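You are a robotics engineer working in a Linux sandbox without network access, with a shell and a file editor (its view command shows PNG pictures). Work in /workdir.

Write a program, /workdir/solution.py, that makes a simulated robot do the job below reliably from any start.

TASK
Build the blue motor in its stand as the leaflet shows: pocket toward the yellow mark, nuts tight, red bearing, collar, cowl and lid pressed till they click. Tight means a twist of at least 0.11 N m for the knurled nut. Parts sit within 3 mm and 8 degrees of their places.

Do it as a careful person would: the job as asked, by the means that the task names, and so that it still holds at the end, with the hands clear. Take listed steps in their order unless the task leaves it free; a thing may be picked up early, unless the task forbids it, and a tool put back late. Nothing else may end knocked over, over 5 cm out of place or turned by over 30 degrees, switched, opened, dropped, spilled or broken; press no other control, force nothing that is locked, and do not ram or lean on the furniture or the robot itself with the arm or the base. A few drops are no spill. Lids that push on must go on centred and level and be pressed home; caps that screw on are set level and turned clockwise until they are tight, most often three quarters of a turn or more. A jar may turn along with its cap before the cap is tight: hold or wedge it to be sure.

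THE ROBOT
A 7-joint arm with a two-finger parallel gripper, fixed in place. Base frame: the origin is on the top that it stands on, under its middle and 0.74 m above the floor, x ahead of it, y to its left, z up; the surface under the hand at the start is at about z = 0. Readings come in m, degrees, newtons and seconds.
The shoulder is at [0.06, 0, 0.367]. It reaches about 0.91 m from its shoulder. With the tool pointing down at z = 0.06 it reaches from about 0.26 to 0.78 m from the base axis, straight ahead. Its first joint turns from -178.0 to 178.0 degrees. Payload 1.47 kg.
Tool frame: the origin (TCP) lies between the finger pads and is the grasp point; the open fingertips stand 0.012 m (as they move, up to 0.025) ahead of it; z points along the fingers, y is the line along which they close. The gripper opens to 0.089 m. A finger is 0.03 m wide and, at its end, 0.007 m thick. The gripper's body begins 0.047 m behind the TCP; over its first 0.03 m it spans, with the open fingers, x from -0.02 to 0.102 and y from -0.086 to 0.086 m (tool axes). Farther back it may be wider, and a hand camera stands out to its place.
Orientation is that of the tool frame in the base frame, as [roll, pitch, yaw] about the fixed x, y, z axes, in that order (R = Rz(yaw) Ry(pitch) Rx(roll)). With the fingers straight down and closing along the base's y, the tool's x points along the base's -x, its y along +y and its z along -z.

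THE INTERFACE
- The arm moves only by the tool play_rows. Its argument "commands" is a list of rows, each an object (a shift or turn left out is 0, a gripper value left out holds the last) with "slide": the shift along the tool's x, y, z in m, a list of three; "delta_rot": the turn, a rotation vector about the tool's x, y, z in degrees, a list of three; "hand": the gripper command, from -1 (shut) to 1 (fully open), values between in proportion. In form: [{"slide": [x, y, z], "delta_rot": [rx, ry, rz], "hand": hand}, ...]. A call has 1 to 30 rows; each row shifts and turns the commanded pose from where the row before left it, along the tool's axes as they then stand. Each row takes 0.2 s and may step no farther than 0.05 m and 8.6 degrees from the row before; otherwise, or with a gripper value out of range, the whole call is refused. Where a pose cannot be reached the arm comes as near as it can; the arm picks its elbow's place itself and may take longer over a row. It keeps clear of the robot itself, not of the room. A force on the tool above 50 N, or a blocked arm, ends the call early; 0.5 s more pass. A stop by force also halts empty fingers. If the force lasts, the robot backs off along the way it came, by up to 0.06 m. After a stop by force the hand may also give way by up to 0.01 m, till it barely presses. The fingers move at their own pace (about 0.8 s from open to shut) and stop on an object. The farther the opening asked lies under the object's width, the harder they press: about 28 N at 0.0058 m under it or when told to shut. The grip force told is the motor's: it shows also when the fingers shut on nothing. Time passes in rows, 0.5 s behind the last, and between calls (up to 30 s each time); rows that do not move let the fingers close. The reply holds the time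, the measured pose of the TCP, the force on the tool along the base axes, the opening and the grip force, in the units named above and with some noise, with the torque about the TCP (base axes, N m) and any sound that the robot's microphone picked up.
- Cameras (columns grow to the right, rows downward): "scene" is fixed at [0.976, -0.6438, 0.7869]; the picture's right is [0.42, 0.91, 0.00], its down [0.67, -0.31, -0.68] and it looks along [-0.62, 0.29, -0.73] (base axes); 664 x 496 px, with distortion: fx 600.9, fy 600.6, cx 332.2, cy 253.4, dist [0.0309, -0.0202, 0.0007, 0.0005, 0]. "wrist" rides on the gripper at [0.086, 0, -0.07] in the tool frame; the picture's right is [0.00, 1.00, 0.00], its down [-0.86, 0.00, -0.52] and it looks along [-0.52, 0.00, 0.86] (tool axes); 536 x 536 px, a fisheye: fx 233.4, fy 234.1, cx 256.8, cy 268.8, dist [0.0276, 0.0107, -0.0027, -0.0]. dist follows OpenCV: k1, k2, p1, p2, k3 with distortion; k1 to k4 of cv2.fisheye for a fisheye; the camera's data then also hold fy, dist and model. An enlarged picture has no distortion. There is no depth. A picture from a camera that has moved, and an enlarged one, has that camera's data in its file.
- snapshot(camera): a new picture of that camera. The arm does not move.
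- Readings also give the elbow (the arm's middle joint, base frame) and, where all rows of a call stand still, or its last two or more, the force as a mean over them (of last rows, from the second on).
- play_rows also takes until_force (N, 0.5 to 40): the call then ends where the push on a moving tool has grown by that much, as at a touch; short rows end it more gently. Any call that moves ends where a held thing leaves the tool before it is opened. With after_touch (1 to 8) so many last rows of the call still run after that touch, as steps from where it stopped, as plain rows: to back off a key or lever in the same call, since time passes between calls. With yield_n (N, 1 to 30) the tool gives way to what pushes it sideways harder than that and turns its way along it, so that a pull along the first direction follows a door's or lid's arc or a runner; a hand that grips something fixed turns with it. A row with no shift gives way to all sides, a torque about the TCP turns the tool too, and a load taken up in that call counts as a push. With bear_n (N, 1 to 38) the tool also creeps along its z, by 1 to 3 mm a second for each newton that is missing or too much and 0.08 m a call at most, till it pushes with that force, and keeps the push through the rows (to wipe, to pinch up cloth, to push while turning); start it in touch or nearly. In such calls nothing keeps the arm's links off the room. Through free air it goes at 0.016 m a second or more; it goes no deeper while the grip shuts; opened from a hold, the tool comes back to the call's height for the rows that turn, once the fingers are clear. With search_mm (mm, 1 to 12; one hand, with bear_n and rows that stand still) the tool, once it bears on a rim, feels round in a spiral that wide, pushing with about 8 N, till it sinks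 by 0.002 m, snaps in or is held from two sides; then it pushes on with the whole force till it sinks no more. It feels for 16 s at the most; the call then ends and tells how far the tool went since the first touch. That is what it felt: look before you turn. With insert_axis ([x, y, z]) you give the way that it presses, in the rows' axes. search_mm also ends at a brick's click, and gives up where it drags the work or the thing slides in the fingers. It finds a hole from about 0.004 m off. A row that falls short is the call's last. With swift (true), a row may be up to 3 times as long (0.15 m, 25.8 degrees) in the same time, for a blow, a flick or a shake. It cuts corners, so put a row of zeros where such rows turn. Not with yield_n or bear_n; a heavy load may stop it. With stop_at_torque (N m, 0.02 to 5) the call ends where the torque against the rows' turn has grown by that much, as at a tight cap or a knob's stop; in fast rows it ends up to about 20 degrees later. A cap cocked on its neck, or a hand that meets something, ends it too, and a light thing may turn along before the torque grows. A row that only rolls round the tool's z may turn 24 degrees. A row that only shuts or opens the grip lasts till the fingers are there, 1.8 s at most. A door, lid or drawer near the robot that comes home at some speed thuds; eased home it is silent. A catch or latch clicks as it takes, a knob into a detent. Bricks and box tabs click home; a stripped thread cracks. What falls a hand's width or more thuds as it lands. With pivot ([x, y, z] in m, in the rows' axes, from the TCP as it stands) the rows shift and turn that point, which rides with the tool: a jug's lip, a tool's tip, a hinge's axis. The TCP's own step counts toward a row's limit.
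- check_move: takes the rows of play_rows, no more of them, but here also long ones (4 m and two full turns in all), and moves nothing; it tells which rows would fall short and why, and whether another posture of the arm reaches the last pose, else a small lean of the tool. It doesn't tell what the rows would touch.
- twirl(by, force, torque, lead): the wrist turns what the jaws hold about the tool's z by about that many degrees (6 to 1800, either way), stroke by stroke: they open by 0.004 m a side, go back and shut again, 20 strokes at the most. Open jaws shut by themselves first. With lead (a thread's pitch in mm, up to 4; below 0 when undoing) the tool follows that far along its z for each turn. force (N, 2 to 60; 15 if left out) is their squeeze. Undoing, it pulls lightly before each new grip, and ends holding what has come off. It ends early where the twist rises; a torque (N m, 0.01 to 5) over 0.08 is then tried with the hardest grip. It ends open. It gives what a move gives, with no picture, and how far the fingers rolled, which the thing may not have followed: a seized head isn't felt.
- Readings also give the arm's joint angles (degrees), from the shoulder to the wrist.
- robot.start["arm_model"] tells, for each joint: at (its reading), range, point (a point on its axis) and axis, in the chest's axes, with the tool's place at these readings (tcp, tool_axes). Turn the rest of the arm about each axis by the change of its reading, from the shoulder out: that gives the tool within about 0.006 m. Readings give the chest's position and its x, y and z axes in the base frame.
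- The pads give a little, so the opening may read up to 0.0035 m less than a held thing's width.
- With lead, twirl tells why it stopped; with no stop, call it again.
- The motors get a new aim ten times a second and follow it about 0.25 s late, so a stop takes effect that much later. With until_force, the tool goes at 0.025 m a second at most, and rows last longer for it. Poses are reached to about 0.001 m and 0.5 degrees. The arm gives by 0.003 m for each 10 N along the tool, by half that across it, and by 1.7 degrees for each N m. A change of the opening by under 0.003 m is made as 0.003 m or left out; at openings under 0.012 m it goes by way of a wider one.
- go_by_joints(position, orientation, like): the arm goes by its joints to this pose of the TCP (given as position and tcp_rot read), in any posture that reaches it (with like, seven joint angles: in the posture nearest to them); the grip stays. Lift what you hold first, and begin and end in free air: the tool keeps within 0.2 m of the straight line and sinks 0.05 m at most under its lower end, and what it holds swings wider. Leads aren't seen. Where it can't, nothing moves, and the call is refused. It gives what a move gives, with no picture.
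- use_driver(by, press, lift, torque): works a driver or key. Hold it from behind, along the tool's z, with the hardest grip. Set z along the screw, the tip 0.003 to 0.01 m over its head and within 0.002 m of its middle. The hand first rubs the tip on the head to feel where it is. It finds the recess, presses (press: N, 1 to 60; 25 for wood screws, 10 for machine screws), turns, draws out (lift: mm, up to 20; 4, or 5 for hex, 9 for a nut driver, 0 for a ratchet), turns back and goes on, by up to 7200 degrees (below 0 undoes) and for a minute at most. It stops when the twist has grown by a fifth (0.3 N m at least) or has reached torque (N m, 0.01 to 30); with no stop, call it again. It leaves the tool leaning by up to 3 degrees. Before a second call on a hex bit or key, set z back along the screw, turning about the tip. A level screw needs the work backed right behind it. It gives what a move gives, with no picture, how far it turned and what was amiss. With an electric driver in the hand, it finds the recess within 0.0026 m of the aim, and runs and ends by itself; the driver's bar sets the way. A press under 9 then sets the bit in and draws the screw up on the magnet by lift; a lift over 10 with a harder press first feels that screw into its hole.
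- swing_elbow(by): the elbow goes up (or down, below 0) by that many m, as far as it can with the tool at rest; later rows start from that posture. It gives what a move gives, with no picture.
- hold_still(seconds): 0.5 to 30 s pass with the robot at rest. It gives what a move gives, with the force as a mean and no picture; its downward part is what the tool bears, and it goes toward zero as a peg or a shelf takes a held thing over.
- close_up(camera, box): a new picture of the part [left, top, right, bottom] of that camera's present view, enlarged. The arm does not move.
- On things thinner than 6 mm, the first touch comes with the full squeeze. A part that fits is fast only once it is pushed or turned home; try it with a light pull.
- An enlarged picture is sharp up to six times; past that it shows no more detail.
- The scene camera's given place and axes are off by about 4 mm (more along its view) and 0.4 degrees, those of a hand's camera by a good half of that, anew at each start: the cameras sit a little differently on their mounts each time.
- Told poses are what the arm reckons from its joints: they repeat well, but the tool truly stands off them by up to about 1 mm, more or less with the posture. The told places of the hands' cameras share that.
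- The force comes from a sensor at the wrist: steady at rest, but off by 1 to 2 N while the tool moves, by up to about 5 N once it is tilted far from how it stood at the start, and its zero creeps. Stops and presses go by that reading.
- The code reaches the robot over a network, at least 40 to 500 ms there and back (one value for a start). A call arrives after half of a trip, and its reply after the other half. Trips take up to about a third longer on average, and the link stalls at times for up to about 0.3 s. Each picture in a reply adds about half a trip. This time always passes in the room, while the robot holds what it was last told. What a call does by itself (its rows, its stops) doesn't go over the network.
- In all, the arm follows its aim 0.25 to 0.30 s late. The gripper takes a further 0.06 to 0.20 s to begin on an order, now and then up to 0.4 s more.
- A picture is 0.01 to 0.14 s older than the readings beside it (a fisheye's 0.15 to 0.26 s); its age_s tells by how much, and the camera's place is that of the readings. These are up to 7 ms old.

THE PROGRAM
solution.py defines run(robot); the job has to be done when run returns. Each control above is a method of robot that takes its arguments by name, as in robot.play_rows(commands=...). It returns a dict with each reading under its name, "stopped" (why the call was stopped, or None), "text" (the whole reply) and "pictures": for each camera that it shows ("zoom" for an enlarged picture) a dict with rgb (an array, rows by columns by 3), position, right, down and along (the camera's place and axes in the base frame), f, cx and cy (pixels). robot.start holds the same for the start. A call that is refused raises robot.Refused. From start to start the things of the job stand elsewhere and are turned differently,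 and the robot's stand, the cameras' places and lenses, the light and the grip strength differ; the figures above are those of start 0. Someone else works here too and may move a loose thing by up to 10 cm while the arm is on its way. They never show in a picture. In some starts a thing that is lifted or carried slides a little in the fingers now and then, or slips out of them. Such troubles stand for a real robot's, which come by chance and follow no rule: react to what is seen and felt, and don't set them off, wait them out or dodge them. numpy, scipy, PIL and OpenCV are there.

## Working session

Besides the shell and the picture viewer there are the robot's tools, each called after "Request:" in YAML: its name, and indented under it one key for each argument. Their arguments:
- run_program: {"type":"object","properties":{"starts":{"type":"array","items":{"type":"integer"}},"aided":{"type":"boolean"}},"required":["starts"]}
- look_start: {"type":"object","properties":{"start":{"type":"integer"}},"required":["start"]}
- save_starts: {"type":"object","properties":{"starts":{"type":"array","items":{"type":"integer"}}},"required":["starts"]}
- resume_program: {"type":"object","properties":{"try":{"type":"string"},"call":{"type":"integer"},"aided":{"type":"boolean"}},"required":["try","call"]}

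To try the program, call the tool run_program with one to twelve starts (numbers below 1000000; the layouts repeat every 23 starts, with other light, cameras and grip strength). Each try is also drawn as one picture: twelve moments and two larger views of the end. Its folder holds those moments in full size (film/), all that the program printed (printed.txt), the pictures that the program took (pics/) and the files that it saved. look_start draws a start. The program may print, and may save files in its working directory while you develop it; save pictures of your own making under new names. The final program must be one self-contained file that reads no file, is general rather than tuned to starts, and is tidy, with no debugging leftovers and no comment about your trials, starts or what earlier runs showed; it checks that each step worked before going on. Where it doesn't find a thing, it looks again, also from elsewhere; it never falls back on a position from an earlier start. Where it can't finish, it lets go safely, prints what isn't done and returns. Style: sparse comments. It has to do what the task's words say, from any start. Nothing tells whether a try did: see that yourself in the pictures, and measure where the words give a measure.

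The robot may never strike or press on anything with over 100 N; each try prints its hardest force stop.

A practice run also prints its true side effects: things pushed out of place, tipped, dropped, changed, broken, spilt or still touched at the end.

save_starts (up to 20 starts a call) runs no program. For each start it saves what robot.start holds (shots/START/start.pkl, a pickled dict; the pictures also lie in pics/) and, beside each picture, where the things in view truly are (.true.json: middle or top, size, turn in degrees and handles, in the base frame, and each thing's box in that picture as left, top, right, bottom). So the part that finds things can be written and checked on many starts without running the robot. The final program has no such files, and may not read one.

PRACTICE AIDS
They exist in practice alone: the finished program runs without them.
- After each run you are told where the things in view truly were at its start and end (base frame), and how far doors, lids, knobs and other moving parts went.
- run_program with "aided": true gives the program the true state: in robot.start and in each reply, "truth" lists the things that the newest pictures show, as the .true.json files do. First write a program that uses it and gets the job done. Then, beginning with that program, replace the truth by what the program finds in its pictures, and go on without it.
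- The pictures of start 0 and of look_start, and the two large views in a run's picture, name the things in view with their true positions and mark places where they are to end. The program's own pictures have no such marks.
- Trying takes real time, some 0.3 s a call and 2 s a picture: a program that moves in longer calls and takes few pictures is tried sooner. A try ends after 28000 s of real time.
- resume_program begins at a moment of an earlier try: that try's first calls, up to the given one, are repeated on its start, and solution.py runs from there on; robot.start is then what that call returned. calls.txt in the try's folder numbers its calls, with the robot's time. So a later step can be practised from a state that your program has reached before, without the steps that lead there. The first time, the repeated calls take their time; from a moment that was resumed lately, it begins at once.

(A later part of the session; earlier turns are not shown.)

```bash
cd /workdir && cat src/i_bench.py
```

```text
CARRY = 0.025
TALL = (DRIVE, STATOR, ROTOR, COWL, CAPACITOR)


@dataclass
class Held:
    """A part in the hand: its foot in the tool frame, and its turn against the hand's heading."""
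    kind: Kind
    foot: np.ndarray
    yaw: float
    grasp: Grasp


class Bench:
    """Knows what stands where, and picks up and sets down loose parts."""

    def __init__(self, robot):
        self.arm = Arm(robot)
        self.eye = Eye(self.arm)
        self.loose, self.built = [], []
        self.held = None
        self.fallen = set()

    def wanted(self, kind):
        if kind.upright:
            return self.wanted(kind.upright) * (kind.upright in self.fallen)
        return (4 if kind is NUT else 1) - sum(part.kind is kind for part in [*self.built, self.held] if part)

    def known(self, kind):
        """The surest sightings of a kind, as many as are still wanted."""
        parts = [part for part in self.loose if kind in (part.kind, part.kind.family) and part.sure]
        return sorted(parts, key=lambda part: -part.trust)[:self.wanted(kind)]

    def standing(self):
        return [part for part in self.loose
                if part in self.known(part.kind) or part.sure > 0.55 and self.wanted(part.kind)]

    def room(self, *without):
        return self.fixed.plus(part for part in self.standing() + self.built if part not in without)

    def hover(self):
        return max([0.05] + [part.p[2] + part.kind.height for part in self.built]) + 0.015

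    def go(self, *goals, step=0.04):
        """Moves through free air, in stages: the elbow drifts aside, fastest with the arm folded or the hand aslant."""
        way = self.arm.way(goals, step)
        while way:
            drift = [6 * step + ramp(stretch(pose), 0.28, 0.16) + ramp(pose.tilt, 10, 40) for pose in way]
            n = np.searchsorted(np.cumsum(drift), 2.7) + 1
            stage, way = way[:n], way[n:]
            if not self.arm.follow(stage):
                raise Blocked(f"the arm was stopped: {self.arm.stopped}")
            if way:
                self.arm.raise_elbow()
        self.arm.settle()

    def way_over(self, goal):
        return self.arm.pose.at(max(TRAVEL, self.arm.p[2])), goal.at(max(TRAVEL, goal.p[2]))

    def untangle(self):
        """Takes the arm back to its plain posture."""
        az = azimuth(self.arm.p)
        free = Pose(at_height(SHOULDER + 0.42 * toward(az), 0.33), az)
        with suppress(Blocked):
            self.go(*self.way_over(free))
        if self.arm.p[2] > TRAVEL - 0.01:
            self.arm.go_by_joints(free)

    def travel(self, goal):
        """Up, across and down to goal, with an empty hand."""
        if np.abs(self.arm.reply["joint angles"])[[2, 4]].max() > 80:
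            self.untangle()
        self.go(*self.way_over(goal))
        self.arm.raise_elbow()
        if goal.p[2] < TRAVEL:
            self.go(goal)

    def spots(self, half_y, cell):
        """Places on the bench that the hand reaches well."""
        spots = Grid(self.stand, 0.33, half_y, cell, self.yaw).points(0).reshape(-1, 3)
        radius = np.linalg.norm(spots[:, :2] - SHOULDER[:2], axis=1)
        return spots[(radius > 0.27) & (radius < 0.66) & (np.linalg.norm(spots - self.stand, axis=1) > 0.11)]

    def detour(self, goal, room):
        """A pose on the way to goal that keeps the held part over bare bench, above all where it rises or sinks."""
        start, held = self.arm.pose, self.held

        def hazard(poses):
            feet = np.array([pose.p + pose.axes @ held.foot for pose in poses]) * [1, 1, 0]
            gaps = [room.distance(feet + z * UP) - min(held.kind.radius, 0.045) for z in (MM, 0.04)]
            return ramp(np.array(gaps), 0.01, -0.005).sum(0).mean()

        def cost(via):
            legs = sum(apart(end.p, via.p) * (1 + 8 * (end.p + end.axes @ held.foot)[2])
                       * (0.25 + hazard(end.way_to(via.at(end.p[2]), 0.02))) for end in (start, goal))
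            return legs + 2 * abs(goal.p[2] - start.p[2]) * hazard([via])

        roll, tilt = (start.roll + goal.roll) / 2, (start.tilt + goal.tilt) / 2
        vias = [Pose(at_height(p, start.p[2]), azimuth(p) + roll, tilt) for p in self.spots(0.15, 0.03)]
        vias = [via for via in vias if reachable(via, 0.19) and reachable(via.at(max(goal.p[2], start.p[2]) + 0.05))
                and apart(start.p, via.p) + apart(via.p, goal.p) < apart(start.p, goal.p) + 0.2]
        return min([start, goal.at(start.p[2]), *vias], key=cost)

    def carry(self, goal, slack=0.0):
        """Takes the held part to goal, no higher than what stands in the way asks for."""
        arm, held, room = self.arm, self.held, self.room()
        disc = Grid([0, 0], 0.07, 0.07, 0.005).points(0).reshape(-1, 3)
        disc = disc[np.linalg.norm(disc, axis=1) <= held.kind.radius]
        load = held.foot + np.vstack([disc, np.linspace(0, held.kind.height * UP, 12)]) @ goal.axes
        heights = -(goal.axes @ held.foot)[2] + np.arange(CARRY, 0.17, 0.01)

        def lowest(pose):
            clear = (z for z in heights if room.clearance(pose.at(z), arm.opening, arm.opening, load) > 0.014)
            return next(clear, heights[-1])

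        via = self.detour(goal, room)
        out, on = [arm.pose, *arm.pose.way_to(via, 0.015)], [via, *via.way_to(goal.at(via.p[2]), 0.015)]
        z = [max(lowest(pose), arm.p[2]) for pose in out] + [max(lowest(pose), goal.p[2]) for pose in on]
        z = np.minimum(np.maximum.accumulate(z), np.maximum.accumulate(z[::-1])[::-1]) + slack
        way = out + on
        steps = [pose.at(max(z[k:k + 2])) for k in range(len(way) - 1) for pose in way[k:k + 2]]
        self.go(*steps, goal.shifted(slack * UP), step=0.017)

    def align(self, goal):
        """Takes out what a long move has left over."""
        for _ in range(3):
            if np.linalg.norm(self.arm.p - goal.p) > 0.6 * MM or abs(wrap(self.arm.pose.heading - goal.heading)) > 0.6:
                self.go(goal)

    def find_stand(self):
        arm, eye = self.arm, self.eye
        grid = Grid([0.45, 0], 0.5, 0.75, 2 * MM)
        found = [c for picture in arm.robot.start["pictures"].values()
                 for c in stand_candidates(View(picture, colour_gain(picture["rgb"])), grid)]
        guesses = [xy for _, xy in sorted(found, key=lambda c: -c[0]) if 0.25 < apart(xy, SHOULDER) < 0.7]
        for guess in guesses + [SHOULDER + 0.42 * toward(a) for a in (0, -35, 35)]:
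            az = azimuth(guess)
            top = eye.above(at_height(SHOULDER + max(apart(guess, SHOULDER), 0.38) * toward(az), 0), az, 0.36)
            arm.move(arm.pose.at(0.4))
            arm.go_by_joints(top.at(0.4))
            self.go(top)
            arm.rest()
            eye.gain = colour_gain(eye.wide().picture["rgb"])
            view = eye.look(at_height(guess, 0.04)[None], 0.19)
            for _, xy in stand_candidates(view, Grid(guess, 0.15, 0.15, MM)):
                yaw, share = mark_yaw(view, at_height(xy, 0))
                if share > 0.25 and self.measure_stand(at_height(xy, 0), yaw):
                    return
        raise Trouble("the stand was not found")

    def measure_stand(self, middle, yaw):
        arm, eye, az = self.arm, self.eye, azimuth(middle)
        shots = []
        for roll, over in ((-100, True), (-100, False), (0, False), (0, True), (100, True), (100, False)):
            self.go(eye.above(middle, az + roll, 0.175) if over else Pose(at_height(middle, 0.175), az + roll))
            arm.raise_elbow()
            arm.rest()
            shots.append((eye.look(at_height(middle, 0.02)[None], 0.088), arm.axes, eye.off_hand()))
        stand, mount, bias = calibrate(shots, Part(STAND, middle, yaw))
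        if stand.sure > 0.5:
            self.stand, self.yaw, eye.mount, eye.bias = stand.p, stand.yaw, mount, bias
        return stand.sure > 0.5

    def sweep(self, middle, half_x, half_y, roll=0):
        az, r = azimuth(middle), np.clip(apart(middle, SHOULDER) - 0.04, 0.33, 0.64)
        self.travel(Pose(at_height(SHOULDER + r * toward(az), 0.33), az + roll))
        self.arm.rest()
        view = self.eye.sweep(middle, half_x, half_y, self.yaw)
        return view, Grid(middle, half_x + 0.04, half_y + 0.03, MM, self.yaw)

    def survey(self):
        sweeps = [self.sweep(self.stand + x * toward(self.yaw), 0.16, 0.235) for x in (-0.26, 0.02, 0.3)]
        self.top = stitched([sweeps[k][0] for k in (0, 2, 1)], Grid(self.stand, 0.5, 0.32, MM, self.yaw))
        leaflet, yaw, share = find_leaflet(self.top, self.stand, self.yaw)
        if share < 0.4:
            raise Trouble("the leaflet was not found")
        self.fixed = Room(np.vstack([ROBOT_SOLIDS, Part(STAND, self.stand, self.yaw).solids]), leaflet, yaw)
        for sweep in sweeps:
            self.chart(*sweep)
        for kind in LOOKS:
            self.search(kind, self.wanted(kind))

    def spot(self, view, grid, kinds=LOOKS):
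        kinds = [kind for kind in kinds if self.wanted(kind)]
        return spot_parts(view, grid, kinds, self.fixed, self.built, self.fallen)

    def chart(self, view, grid, kinds=LOOKS):
        """Enters what a view shows. Of two sightings in one place the surer one stays, unless one part fell there."""
        self.loose = [part for part in self.loose if self.wanted(part.kind)]
        for part in self.spot(view, grid, kinds):
            rivals = [old for old in self.loose
                      if (old.kind.family is part.kind.family or not (part.dropped or old.dropped))
                      and apart(old.p, part.p) < 0.4 * (old.kind.width + part.kind.width) + 0.002]
            same = [old for old in rivals if apart(old.p, part.p) < 0.004
                    and (old.kind is part.kind or old.kind not in LOOKS and old.kind.family is part.kind.family)]
            if same:
                same[0].sure = max(same[0].sure, part.sure)
            elif all(old.trust < part.sure for old in rivals):
                surer = self.fixed.plus(self.built + [old for old in self.standing() if old.trust > part.sure])
                if part.dropped or surer.distance(part.p[None] + MM * UP)[0] > 0:
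                    part.doubts += bool(part.kind in TALL or part.kind.upright) and in_line(view, part, surer)
                    self.loose = [old for old in self.loose if old not in rivals] + [part]

    def search(self, kind, count=1, near=None):
        """Looks over the bench, from ever new places, till that many of a kind are known."""
        lines = ((-0.26, 0.02, 0.3), 0.1, 0), ((-0.26, 0.02, 0.3), -0.12, 0), ((-0.38, -0.12, 0.16, 0.4), 0.0, 70)
        spots = [(self.stand + turn("z", self.yaw) @ [x, y, 0], roll) for xs, y, roll in lines for x in xs]
        if near is not None:
            spots = [(near, 0), *sorted(spots, key=lambda spot: apart(spot[0], near) + spot[1])]
        for middle, roll in spots:
            if sum(part.trust > 0.3 for part in self.known(kind)) < count:
                self.chart(*self.sweep(middle, 0.14, 0.14, roll))

    def viewpoint(self, p):
        az, r = azimuth(p), apart(p, SHOULDER)
        if r > 0.33:
            return Pose(at_height(SHOULDER + np.clip(r - 0.085, 0.3, 0.68) * toward(az), TRAVEL), az)
        aside = -60 if toward(az + 90) @ toward(self.yaw + 90) > 0 else 60
        return Pose(at_height(SHOULDER + 0.29 * toward(az), TRAVEL), az + aside)

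    def look_at(self, part, spare):
        self.arm.rest()
        return self.eye.look(part.edges, spare)

    def measure(self, part):
        """Looks at a part and its neighbours from above and corrects its place; one that is not there is struck off."""
        self.travel(self.viewpoint(part.p))
        view = self.look_at(part, 0.015)
        seen = sight(view, part.kind, part.under_foot, part.dropped)
        there = seen.sure > max(0.3, (0.55 if part.kind.upright else 0.4) - 0.1 * part.doubts * part.dropped)
        if there:
            part.kind, part.p, part.yaw, part.lean = seen.kind, seen.p, seen.yaw, seen.lean
            part.sure = part.sure if seen.sure > 0.6 else min(part.sure, seen.sure)
        else:
            part.sure, part.doubts = 0.0, part.doubts + 1
        self.chart(self.eye.look(part.p[None], 0.085), Grid(part.p, 0.11, 0.11, MM))
        half_x, half_y = np.abs(part.p - self.stand)[:2] / 2 + 0.15
        self.chart(self.eye.wide(), Grid((part.p + self.stand) / 2, half_x, half_y, 2 * MM), TALL)
        return view if there and part in self.loose else None

    def lift(self, part, grasp, first_view=None):
        """Grips a part; False if it has moved, is out of reach or was missed."""
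        arm, kind = self.arm, part.kind
        over = grasp.pose.shifted((kind.height - kind.tips + 0.03) * UP)
        part.misses.append((grasp.pose, np.inf))
        if not arm.can_reach(*self.way_over(over), grasp.pose):
            return False
        self.travel(over)
        part.misses[-1] = (grasp.pose, 2)
        arm.grip(grasp.opening)
        seen = part
        if not kind.upright:
            view = self.look_at(part, 0.008)
            if fit_place([view], part).sure < 0.25:
                part.doubts += 1
                return False
            seen = fit_place([first_view, view], part)
        pose = grasp.following(part, seen)
        part.p, part.yaw = seen.p, seen.yaw
        self.align(pose.at(over.p[2]))
        if not arm.move(pose, step=0.003, until_force=8):
            if arm.p[2] > pose.p[2] + 1.5 * MM:
                return False
            self.go(arm.pose.shifted(MM * UP))
        arm.grip(0)
        arm.rest()
        if abs(arm.opening - grasp.width) > (0.75 if kind.family in TWINS else 4.5) * MM:
            part.doubts += 1
            if kind in TWINS and abs(arm.opening - TWINS[kind].width) < 0.5 * MM:
                part.kind, part.sure, part.doubts = TWINS[kind], 1.0, 0
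            arm.grip(grasp.opening)
            return False
        yaw = part.yaw - arm.pose.heading
        squared = wrap(yaw, 90) if kind is SHIELD else 0.0
        self.held = Held(kind, (part.p - arm.p) @ arm.axes * [1, 0, 1], yaw - squared, grasp)
        arm.holding = arm.opening
        self.loose.remove(part)
        return True

    def holding_at(self, foot, heading):
        """The pose that brings the held part's foot to this place."""
        tilt = self.held.grasp.pose.tilt
        return Pose(foot - Pose(foot, heading, tilt).axes @ self.held.foot, heading, tilt)

    @property
    def foot(self):
        return self.arm.p + self.arm.axes @ self.held.foot

    def let_go(self, gap=0.008):
        arm, held = self.arm, self.held
        part = Part(held.kind, self.foot, arm.pose.heading + held.yaw, dropped=held.kind.family in self.fallen)
        self.held, arm.holding = None, 0.0
        arm.grip(held.grasp.width + gap)
        self.go(arm.pose.shifted((held.kind.height - held.kind.tips + 0.012) * UP), step=0.01)
        return part

    def is_bare(self, part):
        return colours(self.top.sample(self.top.project(part.footprint)[None]))["white"].mean() < 0.03

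    def free_spots(self, part, grasp):
        """Bare places near a part where this grasp can set it down and a plain one can take it up later."""
        kind = part.kind
        room = self.room(part).plus([Part(MOTOR, self.stand, self.yaw)])
        spots = self.spots(0.12 if kind is ROTOR else 0.18, 0.015)
        gap = np.minimum(room.distance(spots + MM * UP) - min(kind.radius, 0.04), 0.035)
        spots, cost = spots[gap > 0.006], (np.linalg.norm(spots - part.p, axis=1) - 15 * gap)[gap > 0.006]
        for spare, twists in ((0.014, (0,)), (0.01, (-30, 30, -60, 60, -90, 90)), (0.005, (0, -45, 45, -90, 90))):
            for spot, twist in product(spots[np.argsort(cost)], twists):
                spin = azimuth(spot) - azimuth(part.p) + twist
                there = Part(kind, spot, part.yaw + spin)
                pose = grasp.following(part, there)
                over = pose.shifted(0.002 * UP)
                if reachable(pose, 0.19) and room.distance(there.footprint).min() > spare and self.is_bare(there) \
                        and self.room(part).clearance(over, grasp.width, grasp.opening) > spare / 2 \
                        and plan_grasp(there, room, True, self.suits(there), spare / 2):
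                    yield spot, pose.heading

    def suits(self, part):
        """The stator has to be held so that the last joint can turn its pocket to the mark."""
        spin = self.yaw - part.yaw - azimuth(self.stand)
        return lambda heading: part.kind is not STATOR or abs(wrap(heading + spin)) < EASY_ROLL

    def set_down(self, slack=0.0):
        """Puts the held part, whose height in the hand is known to within slack, on a free spot."""
        arm, held = self.arm, self.held
        part = Part(held.kind, self.foot, arm.pose.heading + held.yaw)
        grasp = replace(held.grasp, pose=self.holding_at(self.foot, arm.pose.heading))
        for spot, heading in self.free_spots(part, grasp):
            over = self.holding_at(spot + 0.012 * UP, heading)
            if arm.can_reach(arm.pose.shifted(0.03 * UP), over):
                self.carry(over, slack)
                arm.move(over.shifted(-(0.013 + slack) * UP), step=0.0012, until_force=3)
                self.loose.append(self.let_go())
                self.loose[-1].p[2] = 0
                return
        raise Trouble(f"there is no room to set the {held.kind.name} down")

    def set_upright(self):
        """Gives the fallen part in the hand a quarter turn and lets it down; an upturned one needs two.

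        Where the fingers would meet the bench first, the turn stops short and the part tips the rest of the way.
        """
        arm, held = self.arm, self.held
        kind, tilt = ON_ITS_SIDE.get(held.kind, held.kind.upright), held.grasp.pose.tilt
        middle = held.foot + held.kind.height / 2 * UP @ arm.axes
        for short in range(0, 25, 3):
            pose = replace(arm.pose, tilt=tilt - np.copysign(90 - short, tilt))
            foot = pose.axes @ middle - (toward(short) @ [kind.height / 2, 0.37 * kind.width, 0]) * UP
            fingers = (hand_points(held.grasp.width, held.grasp.opening) @ pose.axes[2]).min()
            if foot[2] < fingers - 1.5 * MM:
                break
        foot[2] = min(foot[2], fingers - 2.5 * MM)
        self.held = Held(kind, foot @ pose.axes, 180.0 * (tilt < 0), replace(held.grasp, pose=pose))
        self.set_down()
        part = self.loose[-1]
        grasp = kind.upright and plan_grasp(part, self.room(part), True)
        if grasp and self.lift(part, grasp):
            self.set_upright()

    def fetch(self, part, view=None):
        """Brings a part to a free spot."""
        view = view or self.measure(part)
        grasp = view and plan_grasp(part, self.room(part), False)
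        if grasp and next(self.free_spots(part, grasp), None) and self.lift(part, grasp, view):
            self.set_down(0.015 * part.dropped)

    def easiest_to_move(self, part, extra=()):
        """A part that no plain grasp can take, or a neighbour that hems it in."""
        def cost(other):
            grasp = plan_grasp(other, self.room(other), False)
            if grasp is None or other is part:
                return grasp.cost if grasp else np.inf
            room = self.room(part, other).plus(extra)
            return grasp.cost + (2 if plan_grasp(part, room, True, self.suits(part), 0.003) else
                                 15 if plan_grasp(part, room, False) else 30 + 100 * apart(part.p, other.p))

        own = cost(part)
        near = [other for other in self.standing() if other.kind is not REST and apart(other.p, part.p) < 0.16]
        return part if own < 4 else min(near, key=cost)

    def look_on_stand(self, kind):
        """A wide part that fell on the stand or the motor may have stayed there."""
        self.travel(self.eye.above(self.stand, azimuth(self.stand), TRAVEL + 0.03))
        view = self.look_at(Part(kind, at_height(self.stand, self.hover())), 0.015)
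        seen = max((sight(view, kind, at_height(self.stand, z), True) for z in np.arange(0.04, self.hover(), 0.003)),
                   key=lambda part: part.sure)
        if seen.sure > 0.65:
            self.loose.append(replace(seen, dropped=True))

    def choose(self, kind, near):
        """A part of this kind. One that is not found may lie on its side or have been taken for its twin."""
        if kind in self.fallen and kind.width > 0.05 and all(part.trust < 0.6 for part in self.known(kind)):
            self.look_on_stand(kind)
        self.search(kind, near=near)
        if not self.known(kind):
            self.fallen.add(kind)
            self.search(kind, near=near)
        if not self.known(kind):
            twins = [part for part in self.loose if part.kind is TWINS.get(kind) and part.sure]
            if not twins:
                raise Trouble(f"the {kind.name} was not found")
            twin = min(twins, key=lambda part: part.trust)
            twin.kind, twin.sure = kind, 1.0
        return min(self.known(kind), key=lambda part: (len(part.misses), apart(part.p, self.stand)))

    def take(self, kind):
        last = None
        for attempt in range(16):
            if attempt == 4:
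                self.fallen.add(kind)
            part = self.choose(kind, last)
            last, view = part.p, self.measure(part)
            if view is None:
                continue
            grasp = None if part.lean else plan_grasp(part, self.room(part), True, self.suits(part))
            if grasp is None:
                other = self.easiest_to_move(part)
                part.doubts += part.sure < 0.6
                self.fetch(other, view if other is part else None)
            elif self.lift(part, grasp, view):
                if part.kind is kind:
                    return
                self.set_upright()
        raise Trouble(f"the {kind.name} could not be picked up")

    def hemmed_in(self):
        """Parts that the grown motor would keep the hand from taking at their turn."""
        motor = self.fixed.plus([Part(MOTOR, self.stand, self.yaw)])
        for k, kind in enumerate(KINDS[1:], 1):
            for part in self.known(kind):
                room = motor.plus(other for other in self.standing()
                                  if other is not part and other.kind not in KINDS[:k])
                if not (plan_grasp(part, room, True, self.suits(part), 0.003) if apart(part.p, self.stand) < 0.16
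                        else plan_grasp(part, motor, False, margin=0.005)):
                    yield part

    def clear_stand(self):
        for _ in range(10):
            part = min(self.hemmed_in(), key=lambda part: len(part.misses), default=None)
            if part is None:
                return
            self.fetch(self.easiest_to_move(part, [Part(MOTOR, self.stand, self.yaw)]))

    def free_hand(self):
        """Rises clear after a slip. The fingers may have shut on another thing, or the part hangs by a rod or rim."""
        arm = self.arm
        self.held, arm.holding = None, 0.0
        arm.rest(1.5)
        for gap in (0.008, 0.03, 0.06):
            if arm.opening > 0.002:
                arm.move(arm.pose.at(0.03), step=0.003, until_force=4)
                arm.grip(arm.opening + gap)
            self.go(arm.pose.at(max(arm.p[2] + 0.01, TRAVEL)), step=0.02)
            arm.grip(0)
            if arm.opening < 0.002:
                return

    def start_over(self, trouble):
        """After a slip or a stop: frees the hand and looks for what has fallen."""
        if isinstance(trouble, Slipped):
            lost = at_height(self.foot, 0)
            self.fallen.add(self.held.kind.family)
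            self.free_hand()
            self.chart(*self.sweep(lost, 0.14, 0.14))
        elif trouble and self.held:
            self.arm.raise_elbow()
            self.set_down()
        elif trouble:
            self.untangle()

    def withdraw(self):
        """Puts down what the hand still holds and takes the hand clear."""
        with suppress(Trouble):
            if self.held:
                self.set_down()
        self.arm.holding = 0.0
        if self.held:
            self.arm.move(self.arm.pose.shifted(-self.foot[2] * UP), step=0.003, until_force=3)
            self.let_go()
        self.go(self.arm.pose.at(0.3))
```

```bash
cd /workdir && cat src/a_head.py src/d_arm.py src/g_grasp.py
```

```text
"""Builds the capacitor motor of the leaflet in its stand.

Lengths are in metres and angles in degrees, except in the part drawings, which are in millimetres.
"""
import re
from contextlib import suppress
from dataclasses import dataclass, field, replace
from functools import cache
from itertools import product

import cv2
import numpy as np
from scipy.optimize import least_squares
from scipy.spatial.transform import Rotation

MM = 0.001
UP = np.array([0.0, 0.0, 1.0])


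class Trouble(Exception):
    pass


class Blocked(Trouble):
    pass


class Slipped(Trouble):
    pass


def turn(axis, degrees):
    c, s = np.cos(np.radians(degrees)), np.sin(np.radians(degrees))
    i, j = {"x": (1, 2), "y": (2, 0), "z": (0, 1)}[axis]
    m = np.eye(3)
    m[i, i] = m[j, j] = c
    m[i, j], m[j, i] = -s, s
    return m


def wrap(degrees, period=360.0):
    return (degrees + period / 2) % period - period / 2


def ramp(x, low, high):
    return np.clip((x - low) / (high - low), 0, 1)


def toward(degrees):
    return np.array([np.cos(np.radians(degrees)), np.sin(np.radians(degrees)), 0.0])


def bearing(v):
    return float(np.degrees(np.arctan2(v[1], v[0])))


def at_height(p, z):
    return np.array([p[0], p[1], z], float)


def apart(a, b):
    return float(np.hypot(a[0] - b[0], a[1] - b[1]))
SHOULDER = np.array([0.06, 0.0, 0.367])
JAW_SPAN, WRIST = 0.0888, 0.247
FLIP = np.diag([1.0, -1.0, -1.0])


def azimuth(p):
    return bearing(np.asarray(p)[:2] - SHOULDER[:2])


def tip_reach(opening):
    """How far the fingertips stand ahead of the TCP: they swing on 55 mm links."""
    return np.sqrt(0.055 ** 2 - (opening / 2 - 0.009) ** 2) - 0.030


@dataclass
class Pose:
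    """The TCP at p, the camera's side toward heading, the fingers tilted toward heading."""
    p: np.ndarray
    heading: float
    tilt: float = 0.0

    @staticmethod
    def of(p, axes):
        return Pose(p, bearing(axes[:, 1]) + 90, np.degrees(np.arctan2(axes[2, 0], -axes[2, 2])))

    @property
    def axes(self):
        return turn("z", self.heading) @ FLIP @ turn("y", self.tilt)

    @property
    def roll(self):
        """About the angle of the last joint."""
        return wrap(self.heading - azimuth(self.p))

    def shifted(self, by):
        return Pose(self.p + by, self.heading, self.tilt)

    def at(self, z):
        return Pose(at_height(self.p, z), self.heading, self.tilt)

    def way_to(self, goal, step=0.04):
        """Poses on the way to goal; long ways bend round the base, and the last joint never passes its end."""
        length = np.linalg.norm(goal.p - self.p)
        swing = azimuth(goal.p) - azimuth(self.p)
        spin = swing + goal.roll - self.roll
        n = int(max(length * 1.1 / step, np.hypot(spin, goal.tilt - self.tilt) / 8)) + 1
        poses = []
        for t in np.arange(1, n + 1) / n:
            p = self.p + t * (goal.p - self.p)
            if abs(swing) > 15:
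                r = (1 - t) * apart(self.p, SHOULDER) + t * apart(goal.p, SHOULDER)
                p = at_height(SHOULDER + r * toward(azimuth(self.p) + t * swing), p[2])
            poses.append(Pose(p, self.heading + t * spin, self.tilt + t * (goal.tilt - self.tilt)))
        return poses


class Arm:
    def __init__(self, robot):
        self.robot = robot
        self.clicked = False
        self.holding = 0.0
        self.note(robot.start, lost_aim=True)

    def note(self, reply, lost_aim=False):
        self.reply = reply
        self.p = np.array(reply["position"])
        self.axes = Rotation.from_euler("xyz", reply["tcp_rot"], degrees=True).as_matrix()
        self.opening = reply["grip_width"]
        self.clicked |= bool(re.search("heard:.*(snap|click)", reply["text"]))
        self.stopped = reply["stopped"] or "out of reach" * ("out of reach" in reply["text"])
        if lost_aim or self.stopped:
            self.aim = (self.p, self.axes)
        if self.holding and ("left the tool" in self.stopped or self.opening < self.holding - 0.004):
            raise Slipped("a part slipped out of the fingers")
        return reply

    @property
    def pose(self):
        return Pose.of(self.p, self.axes)

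    def rows(self, poses, size=1):
        (p, axes), rows = self.aim, []
        for pose in poses:
            twist = Rotation.from_matrix(axes.T @ pose.axes).as_rotvec(degrees=True)
            n = int(max(np.linalg.norm(twist) / 8.5, np.linalg.norm(pose.p - p) / 0.049) / size) + 1
            for _ in range(n):
                rows.append({"slide": (axes.T @ (pose.p - p) / n).tolist(), "delta_rot": (twist / n).tolist()})
                axes = axes @ Rotation.from_rotvec(twist / n, degrees=True).as_matrix()
            p, axes = pose.p, pose.axes
        return rows

    def follow(self, poses, **options):
        rows = self.rows(poses)
        self.aim = (poses[-1].p, poses[-1].axes)
        for first in range(0, len(rows), 30):
            self.note(self.robot.play_rows(commands=rows[first:first + 30], **options))
            if "left the tool" in self.stopped:  # the empty fingers have let go of what they touched
                return self.follow(poses[np.argmin([np.linalg.norm(pose.p - self.p) for pose in poses]):], **options)
            if self.stopped:
                return False
        return True

    def way(self, goals, step):
        poses = [Pose.of(*self.aim)]
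        for goal in goals:
            poses += poses[-1].way_to(goal, step)
        return poses[1:]

    def move(self, *goals, step=0.04, **options):
        return self.follow(self.way(goals, step), **options)

    def can_reach(self, *goals):
        poses = self.way(goals, 0.04)
        rows = self.rows(poses[::-1 - len(poses) // 30][::-1], size=10)
        return "would fall short" not in self.robot.check_move(commands=rows)

    @property
    def tips(self):
        return self.p + tip_reach(self.opening) * self.axes[:, 2]

    def settle(self):
        """In free air the reading tells where the robot's own aim lies, to within its steps."""
        p, axes = self.aim
        twist = Rotation.from_matrix(axes.T @ self.axes).as_rotvec()
        shift = self.p - p
        self.aim = (p + shift * (1.0 if np.linalg.norm(shift) > 1.2 * MM else 0.3),
                    axes @ Rotation.from_rotvec(twist * (1.0 if np.linalg.norm(twist) > 0.012 else 0.3)).as_matrix())

    def rest(self, seconds=0.5):
        return self.note(self.robot.hold_still(seconds=seconds))

    def elbow_out(self):
        outward = toward(azimuth(self.p - WRIST * self.axes[:, 2]))
        return float(np.cross(outward, np.array(self.reply["elbow"]) - SHOULDER)[2])

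    def raise_elbow(self):
        if abs(self.elbow_out()) > 0.05:
            self.note(self.robot.swing_elbow(by=0.2), lost_aim=True)

    def go_by_joints(self, goal):
        """To goal, in the posture that has the elbow up."""
        orientation = Rotation.from_matrix(goal.axes).as_euler("xyz", degrees=True)
        like = [azimuth(goal.p), 0, 0, 120, 0, 60, -goal.roll]
        with suppress(self.robot.Refused):
            reply = self.robot.go_by_joints(position=goal.p.tolist(), orientation=orientation.tolist(), like=like)
            self.note(reply, lost_aim=True)

    def grip(self, opening):
        return self.note(self.robot.play_rows(commands=[{"hand": float(np.clip(2 * opening / JAW_SPAN - 1, -1, 1))}]))

    def bear(self, force, seconds, **options):
        """Pushes straight down with that force."""
        rows = [{"slide": [0, 0, 0]}] * round(seconds / 0.2)
        return self.note(self.robot.play_rows(commands=rows, bear_n=force, **options), lost_aim=True)

    def twirl(self, **options):
        return self.note(self.robot.twirl(**options), lost_aim=True)

    def unwind(self):
        """Turns the last joint back to its middle."""
        for _ in range(4):
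            self.raise_elbow()
            self.follow([Pose(self.aim[0], self.pose.heading + np.clip(self.reply["joint angles"][6], -45, 45))])
TRAVEL = 0.19
EASY_ROLL, MAX_ROLL = 125, 168
LEAFLET_SLOPE, LEAFLET_HALF = 1.54, 0.212


@cache
def hand_points(width, opening):
    """Points of the hand in the tool frame, with the room that the fingers sweep as they shut."""
    tip, inner, outer = tip_reach(width) / MM, width / 2 / MM, opening / 2 / MM
    boxes = [(-15.5, 15.5, inner, outer + 7, tip - 12, tip, 3.5),
             (-15.5, 15.5, inner, outer + 7, tip - 42, tip - 12, 7),
             (-8, 8, outer, outer + 13, tip - 40, tip - 9, 6), (-15, 15, outer, outer + 19, tip - 55, tip - 38, 8),
             (-10, 10, outer, outer + 33, -45, -30, 8), (-10, 10, 0, min(outer + 54, 89), -85, -42, 10),
             (-24, 34, 0, 54, -70, -45, 8), (-39, 39, 0, 54, -140, -70, 18), (-60, -33, 0, 19, -122, -83, 10),
             (34, 76, 0, 25, -80, -57, 12), (74, 114, 0, 18, -104, -66, 10)]
    half = np.array([point for *box, step in boxes for point in product(
        *(np.linspace(a, b, int((b - a) / step) + 2) for a, b in zip(box[::2], box[1::2])))])
    return np.vstack([half, half * [1, -1, 1]]) * MM


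def wrist(pose):
    """The end of the tool's axis and the sixth joint, which sits beside it on the shoulder's side."""
    z = pose.axes[:, 2]
    end = pose.p - WRIST * z
    out = toward(azimuth(pose.p)) if apart(end, SHOULDER) < 0.4 else end - SHOULDER
    out = out - (out @ z) * z
    return end, end - 0.076 * out / np.linalg.norm(out)


def stretch(pose):
    return np.linalg.norm(wrist(pose)[1] - SHOULDER)


def reachable(pose, nearest=0.14, farthest=0.637):
    joint = wrist(pose)[1]
    return abs(pose.roll) <= MAX_ROLL and stretch(pose) < farthest and apart(joint, SHOULDER) > nearest \
        and (joint - SHOULDER) @ toward(azimuth(pose.p)) > 0.1 \
        and (pose.tilt < 35 or apart(pose.p, SHOULDER) > 0.4 or abs(pose.roll) > EASY_ROLL)


def solid_distance(solids, points):
    reach = np.hypot(solids[:, 3], solids[:, 4]) + solids[:, 5] + 0.08
    low, high = solids[:, :2] - reach[:, None], solids[:, :2] + reach[:, None]
    s = solids[((high > points[:, :2].min(0)) & (low < points[:, :2].max(0))).all(1)]
    dx, dy = points[:, None, 0] - s[:, 0], points[:, None, 1] - s[:, 1]
    cos, sin = np.cos(np.radians(s[:, 2])), np.sin(np.radians(s[:, 2]))
    x, y = np.abs(dx * cos + dy * sin) - s[:, 3], np.abs(dy * cos - dx * sin) - s[:, 4]
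    aside = np.hypot(np.maximum(x, 0), np.maximum(y, 0)) - s[:, 5]
    return np.hypot(np.maximum(aside, 0), np.maximum(points[:, None, 2] - s[:, 6], 0)).min(1, initial=0.08)


@dataclass
class Room:
    """What stands on the bench: upright solids, the leaflet, which rises behind its foot, and the robot's base.

    The base overhangs the bench, but counts as solid down to headroom.
    """
    solids: np.ndarray
    leaflet: np.ndarray
    leaflet_yaw: float
    headroom: float = 0.0

    def plus(self, parts):
        return replace(self, solids=np.vstack([self.solids, *(part.solids for part in parts)]))

    @property
    def under_base(self):
        return replace(self, headroom=BASE_HEADROOM)

    def distance(self, points):
        x, y, z = ((points - self.leaflet) @ turn("z", self.leaflet_yaw)).T
        leaflet = np.maximum((z - LEAFLET_SLOPE * y) / np.hypot(1, LEAFLET_SLOPE), np.abs(x) - LEAFLET_HALF - 0.005)
        base = np.linalg.norm(points - np.clip(points, BASE[0] + self.headroom * UP, BASE[1]), axis=1)
        return np.min([solid_distance(self.solids, points), leaflet, base], axis=0)

    def ground(self, p):
        """The place under p on the bench top or the stand's plate."""
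        return at_height(p, PLATE if self.distance(at_height(p, MM)[None])[0] <= 0 else 0.0)

    def clearance(self, pose, width, opening, load=np.zeros((0, 3))):
        hand = np.vstack([hand_points(width, opening), load]) @ pose.axes.T + pose.p
        if hand[:, 2].min() < 0 or self.distance(hand[::13]).min() <= 0:
            return 0.0
        end, joint = wrist(pose)
        links = np.vstack([np.linspace(pose.p - 0.16 * pose.axes[:, 2], end, 5),
                           np.linspace(joint, 0.6 * joint + 0.4 * SHOULDER, 8)])
        links = links[links[:, 2] < 0.22]
        return min(self.distance(hand).min(), self.distance(links).min() - 0.055 if len(links) else 1.0)


@dataclass
class Grasp:
    """The hand comes down at pose shifted by back, which is nothing unless it has to reach under the base."""
    pose: Pose
    width: float
    opening: float
    cost: float
    back: np.ndarray = None

    def following(self, part, moved):
        """The pose of this grasp on a part once that has moved."""
        spin = moved.yaw - part.yaw
        return Pose(moved.p + turn("z", spin) @ (self.pose.p - part.p), self.pose.heading + spin, self.pose.tilt)


def grasp_pose(p, width, tips, heading, tilt, offset):
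    """The pose that has the axis at p cross the pads offset from their middle, 4 mm behind their ends."""
    axes = Pose(p, heading, tilt).axes
    tip = tip_reach(width)
    crossing = axes @ [offset, 0, tip - 4 * MM]
    lowest = min((axes @ [x, 0, tip])[2] for x in (-15.5 * MM, 15.5 * MM))
    return Pose(at_height(p - crossing, p[2] + tips - lowest), heading, tilt)


def lying_choices(part, plain):
    """The fingers shut across a fallen part. Plain is a slant from which the hand can give it a quarter turn."""
    kind, az = part.kind, azimuth(part.p)
    slants = [(0, 0, 60), (2, 0, 55), (3, 0, 45), (3, 180, -30)][:2 if kind.height < 0.017 else 4] if plain else \
        [(abs(tilt) / 10, spin, tilt) for spin in (0, 180) for tilt in (-30, -15, 0, 15, 30, 45, 60)]
    yaws, choices = (part.yaw if kind.period else az) + np.arange(0, 360, kind.period or 30), []
    for yaw, (cost, spin, tilt), gap in product(yaws, slants, (0.013, 0.007)):
        heading, slant = yaw + spin, np.radians(tilt)
        room = max(MM, kind.height / 2 - kind.tips - 4 * MM * np.cos(slant))
        offset = -np.sign(tilt) * np.clip(15.5 * MM - room / max(abs(np.sin(slant)), 0.1), 0, 11 * MM)
        cost += abs(wrap(heading - az)) / 60 + (gap < 0.01)
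        choices.append((cost, kind.tips, heading, tilt, offset, kind.width + gap))
    return sorted(choices)


def grasp_choices(part, plain):
    """Costs and figures of the ways to grip a part. A plain grasp is upright and centred, fit for assembly."""
    kind, az = part.kind, azimuth(part.p)
    if kind.upright:
        return lying_choices(part, plain)
    if kind.period and (plain or kind is not STATOR):
        headings = [part.yaw + kind.across + k * kind.period for k in range(int(360 / kind.period))]
    else:
        headings = az + np.r_[-166, -160:161:10, 166]
    holds = [(0, kind.tips, heading, kind.width) for heading in headings]
    leans = [(0, 0.0)]
    if not plain:
        low = kind.height < 0.02
        if kind is SHIELD:
            holds += [(abs(skew) / 4, kind.tips, heading + skew, kind.width + abs(skew) * 0.75 * MM)
                      for heading in headings for skew in (-20, -10, 10, 20)]
            leans += [(tilt, offset * MM) for tilt in (38, 45, 52) for offset in (12, 24)]
        elif low:
            holds = [(cost, tips, heading, kind.width)
                     for cost, tips in ((0, MM), (2, kind.height - 5 * MM)) for heading in headings]
        if low and kind.width < 0.035:
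            leans += [(0, offset * MM) for offset in (-12, -9, -5, 5, 9, 12)]
        leans += [(tilt, -np.sign(tilt) * min(abs(tilt) / 2, 11 if low else 5) * MM)
                  for tilt in (-30, -22, -15, -8, 10, 20, 30, 38, 45, 52, 60)]
    return sorted((cost + abs(wrap(heading - az)) / 60 + abs(tilt) / 10 + abs(offset) / 0.004 + (gap < 0.01),
                   tips, heading, tilt, offset, min(span + gap, JAW_SPAN))
                  for cost, tips, heading, span in holds for tilt, offset in leans for gap in (0.013, 0.007)
                  if not (tilt and cost == 2))


def plan_grasp(part, room, plain, suits=lambda heading: True, margin=1.5 * MM):
    """The cheapest grasp, or None. Tight room costs more, as do a folded or stretched arm and a repeated miss."""
    best, width = Grasp(None, 0, 0, np.inf), part.kind.width
    by_base = apart(part.p, np.clip(part.p, *BASE)) < 0.05
    for cost, tips, heading, tilt, offset, opening in grasp_choices(part, plain):
        if cost > best.cost:
            break
        pose, back = grasp_pose(part.p, width, tips, heading, tilt, offset), np.zeros(3)
        if suits(heading) and reachable(pose, 0.14, 0.637 if plain else 0.645) and reachable(pose.shifted(0.16 * UP)) \
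                and (abs(pose.roll) < EASY_ROLL or not plain):
            clearance = room.clearance(pose, width, opening)
            if clearance < margin and by_base and tilt and not plain:
                cost, back = cost + 6, -np.sign(tilt) * (0.055 + part.kind.radius) * toward(heading)
                clearance = min(room.under_base.clearance(pose, width, opening),
                                room.clearance(pose.shifted(back), width, opening))
            cost += max(0.0, 8 * MM - clearance) / MM + 4 * ramp(apart(wrist(pose)[1], SHOULDER), 0.19, 0.14)
            cost += 8 * ramp(stretch(pose), 0.636, 0.645) + 10 * ramp(abs(pose.roll), 110, 170)
            cost += sum(price for miss, price in part.misses
                        if abs(wrap(miss.heading - heading)) < 15 and (price < np.inf or abs(miss.tilt - tilt) < 5))
            if clearance >= margin and cost < min(best.cost, 50):
                best = Grasp(pose, width, opening, cost, back)
    return best if best.pose else None
```

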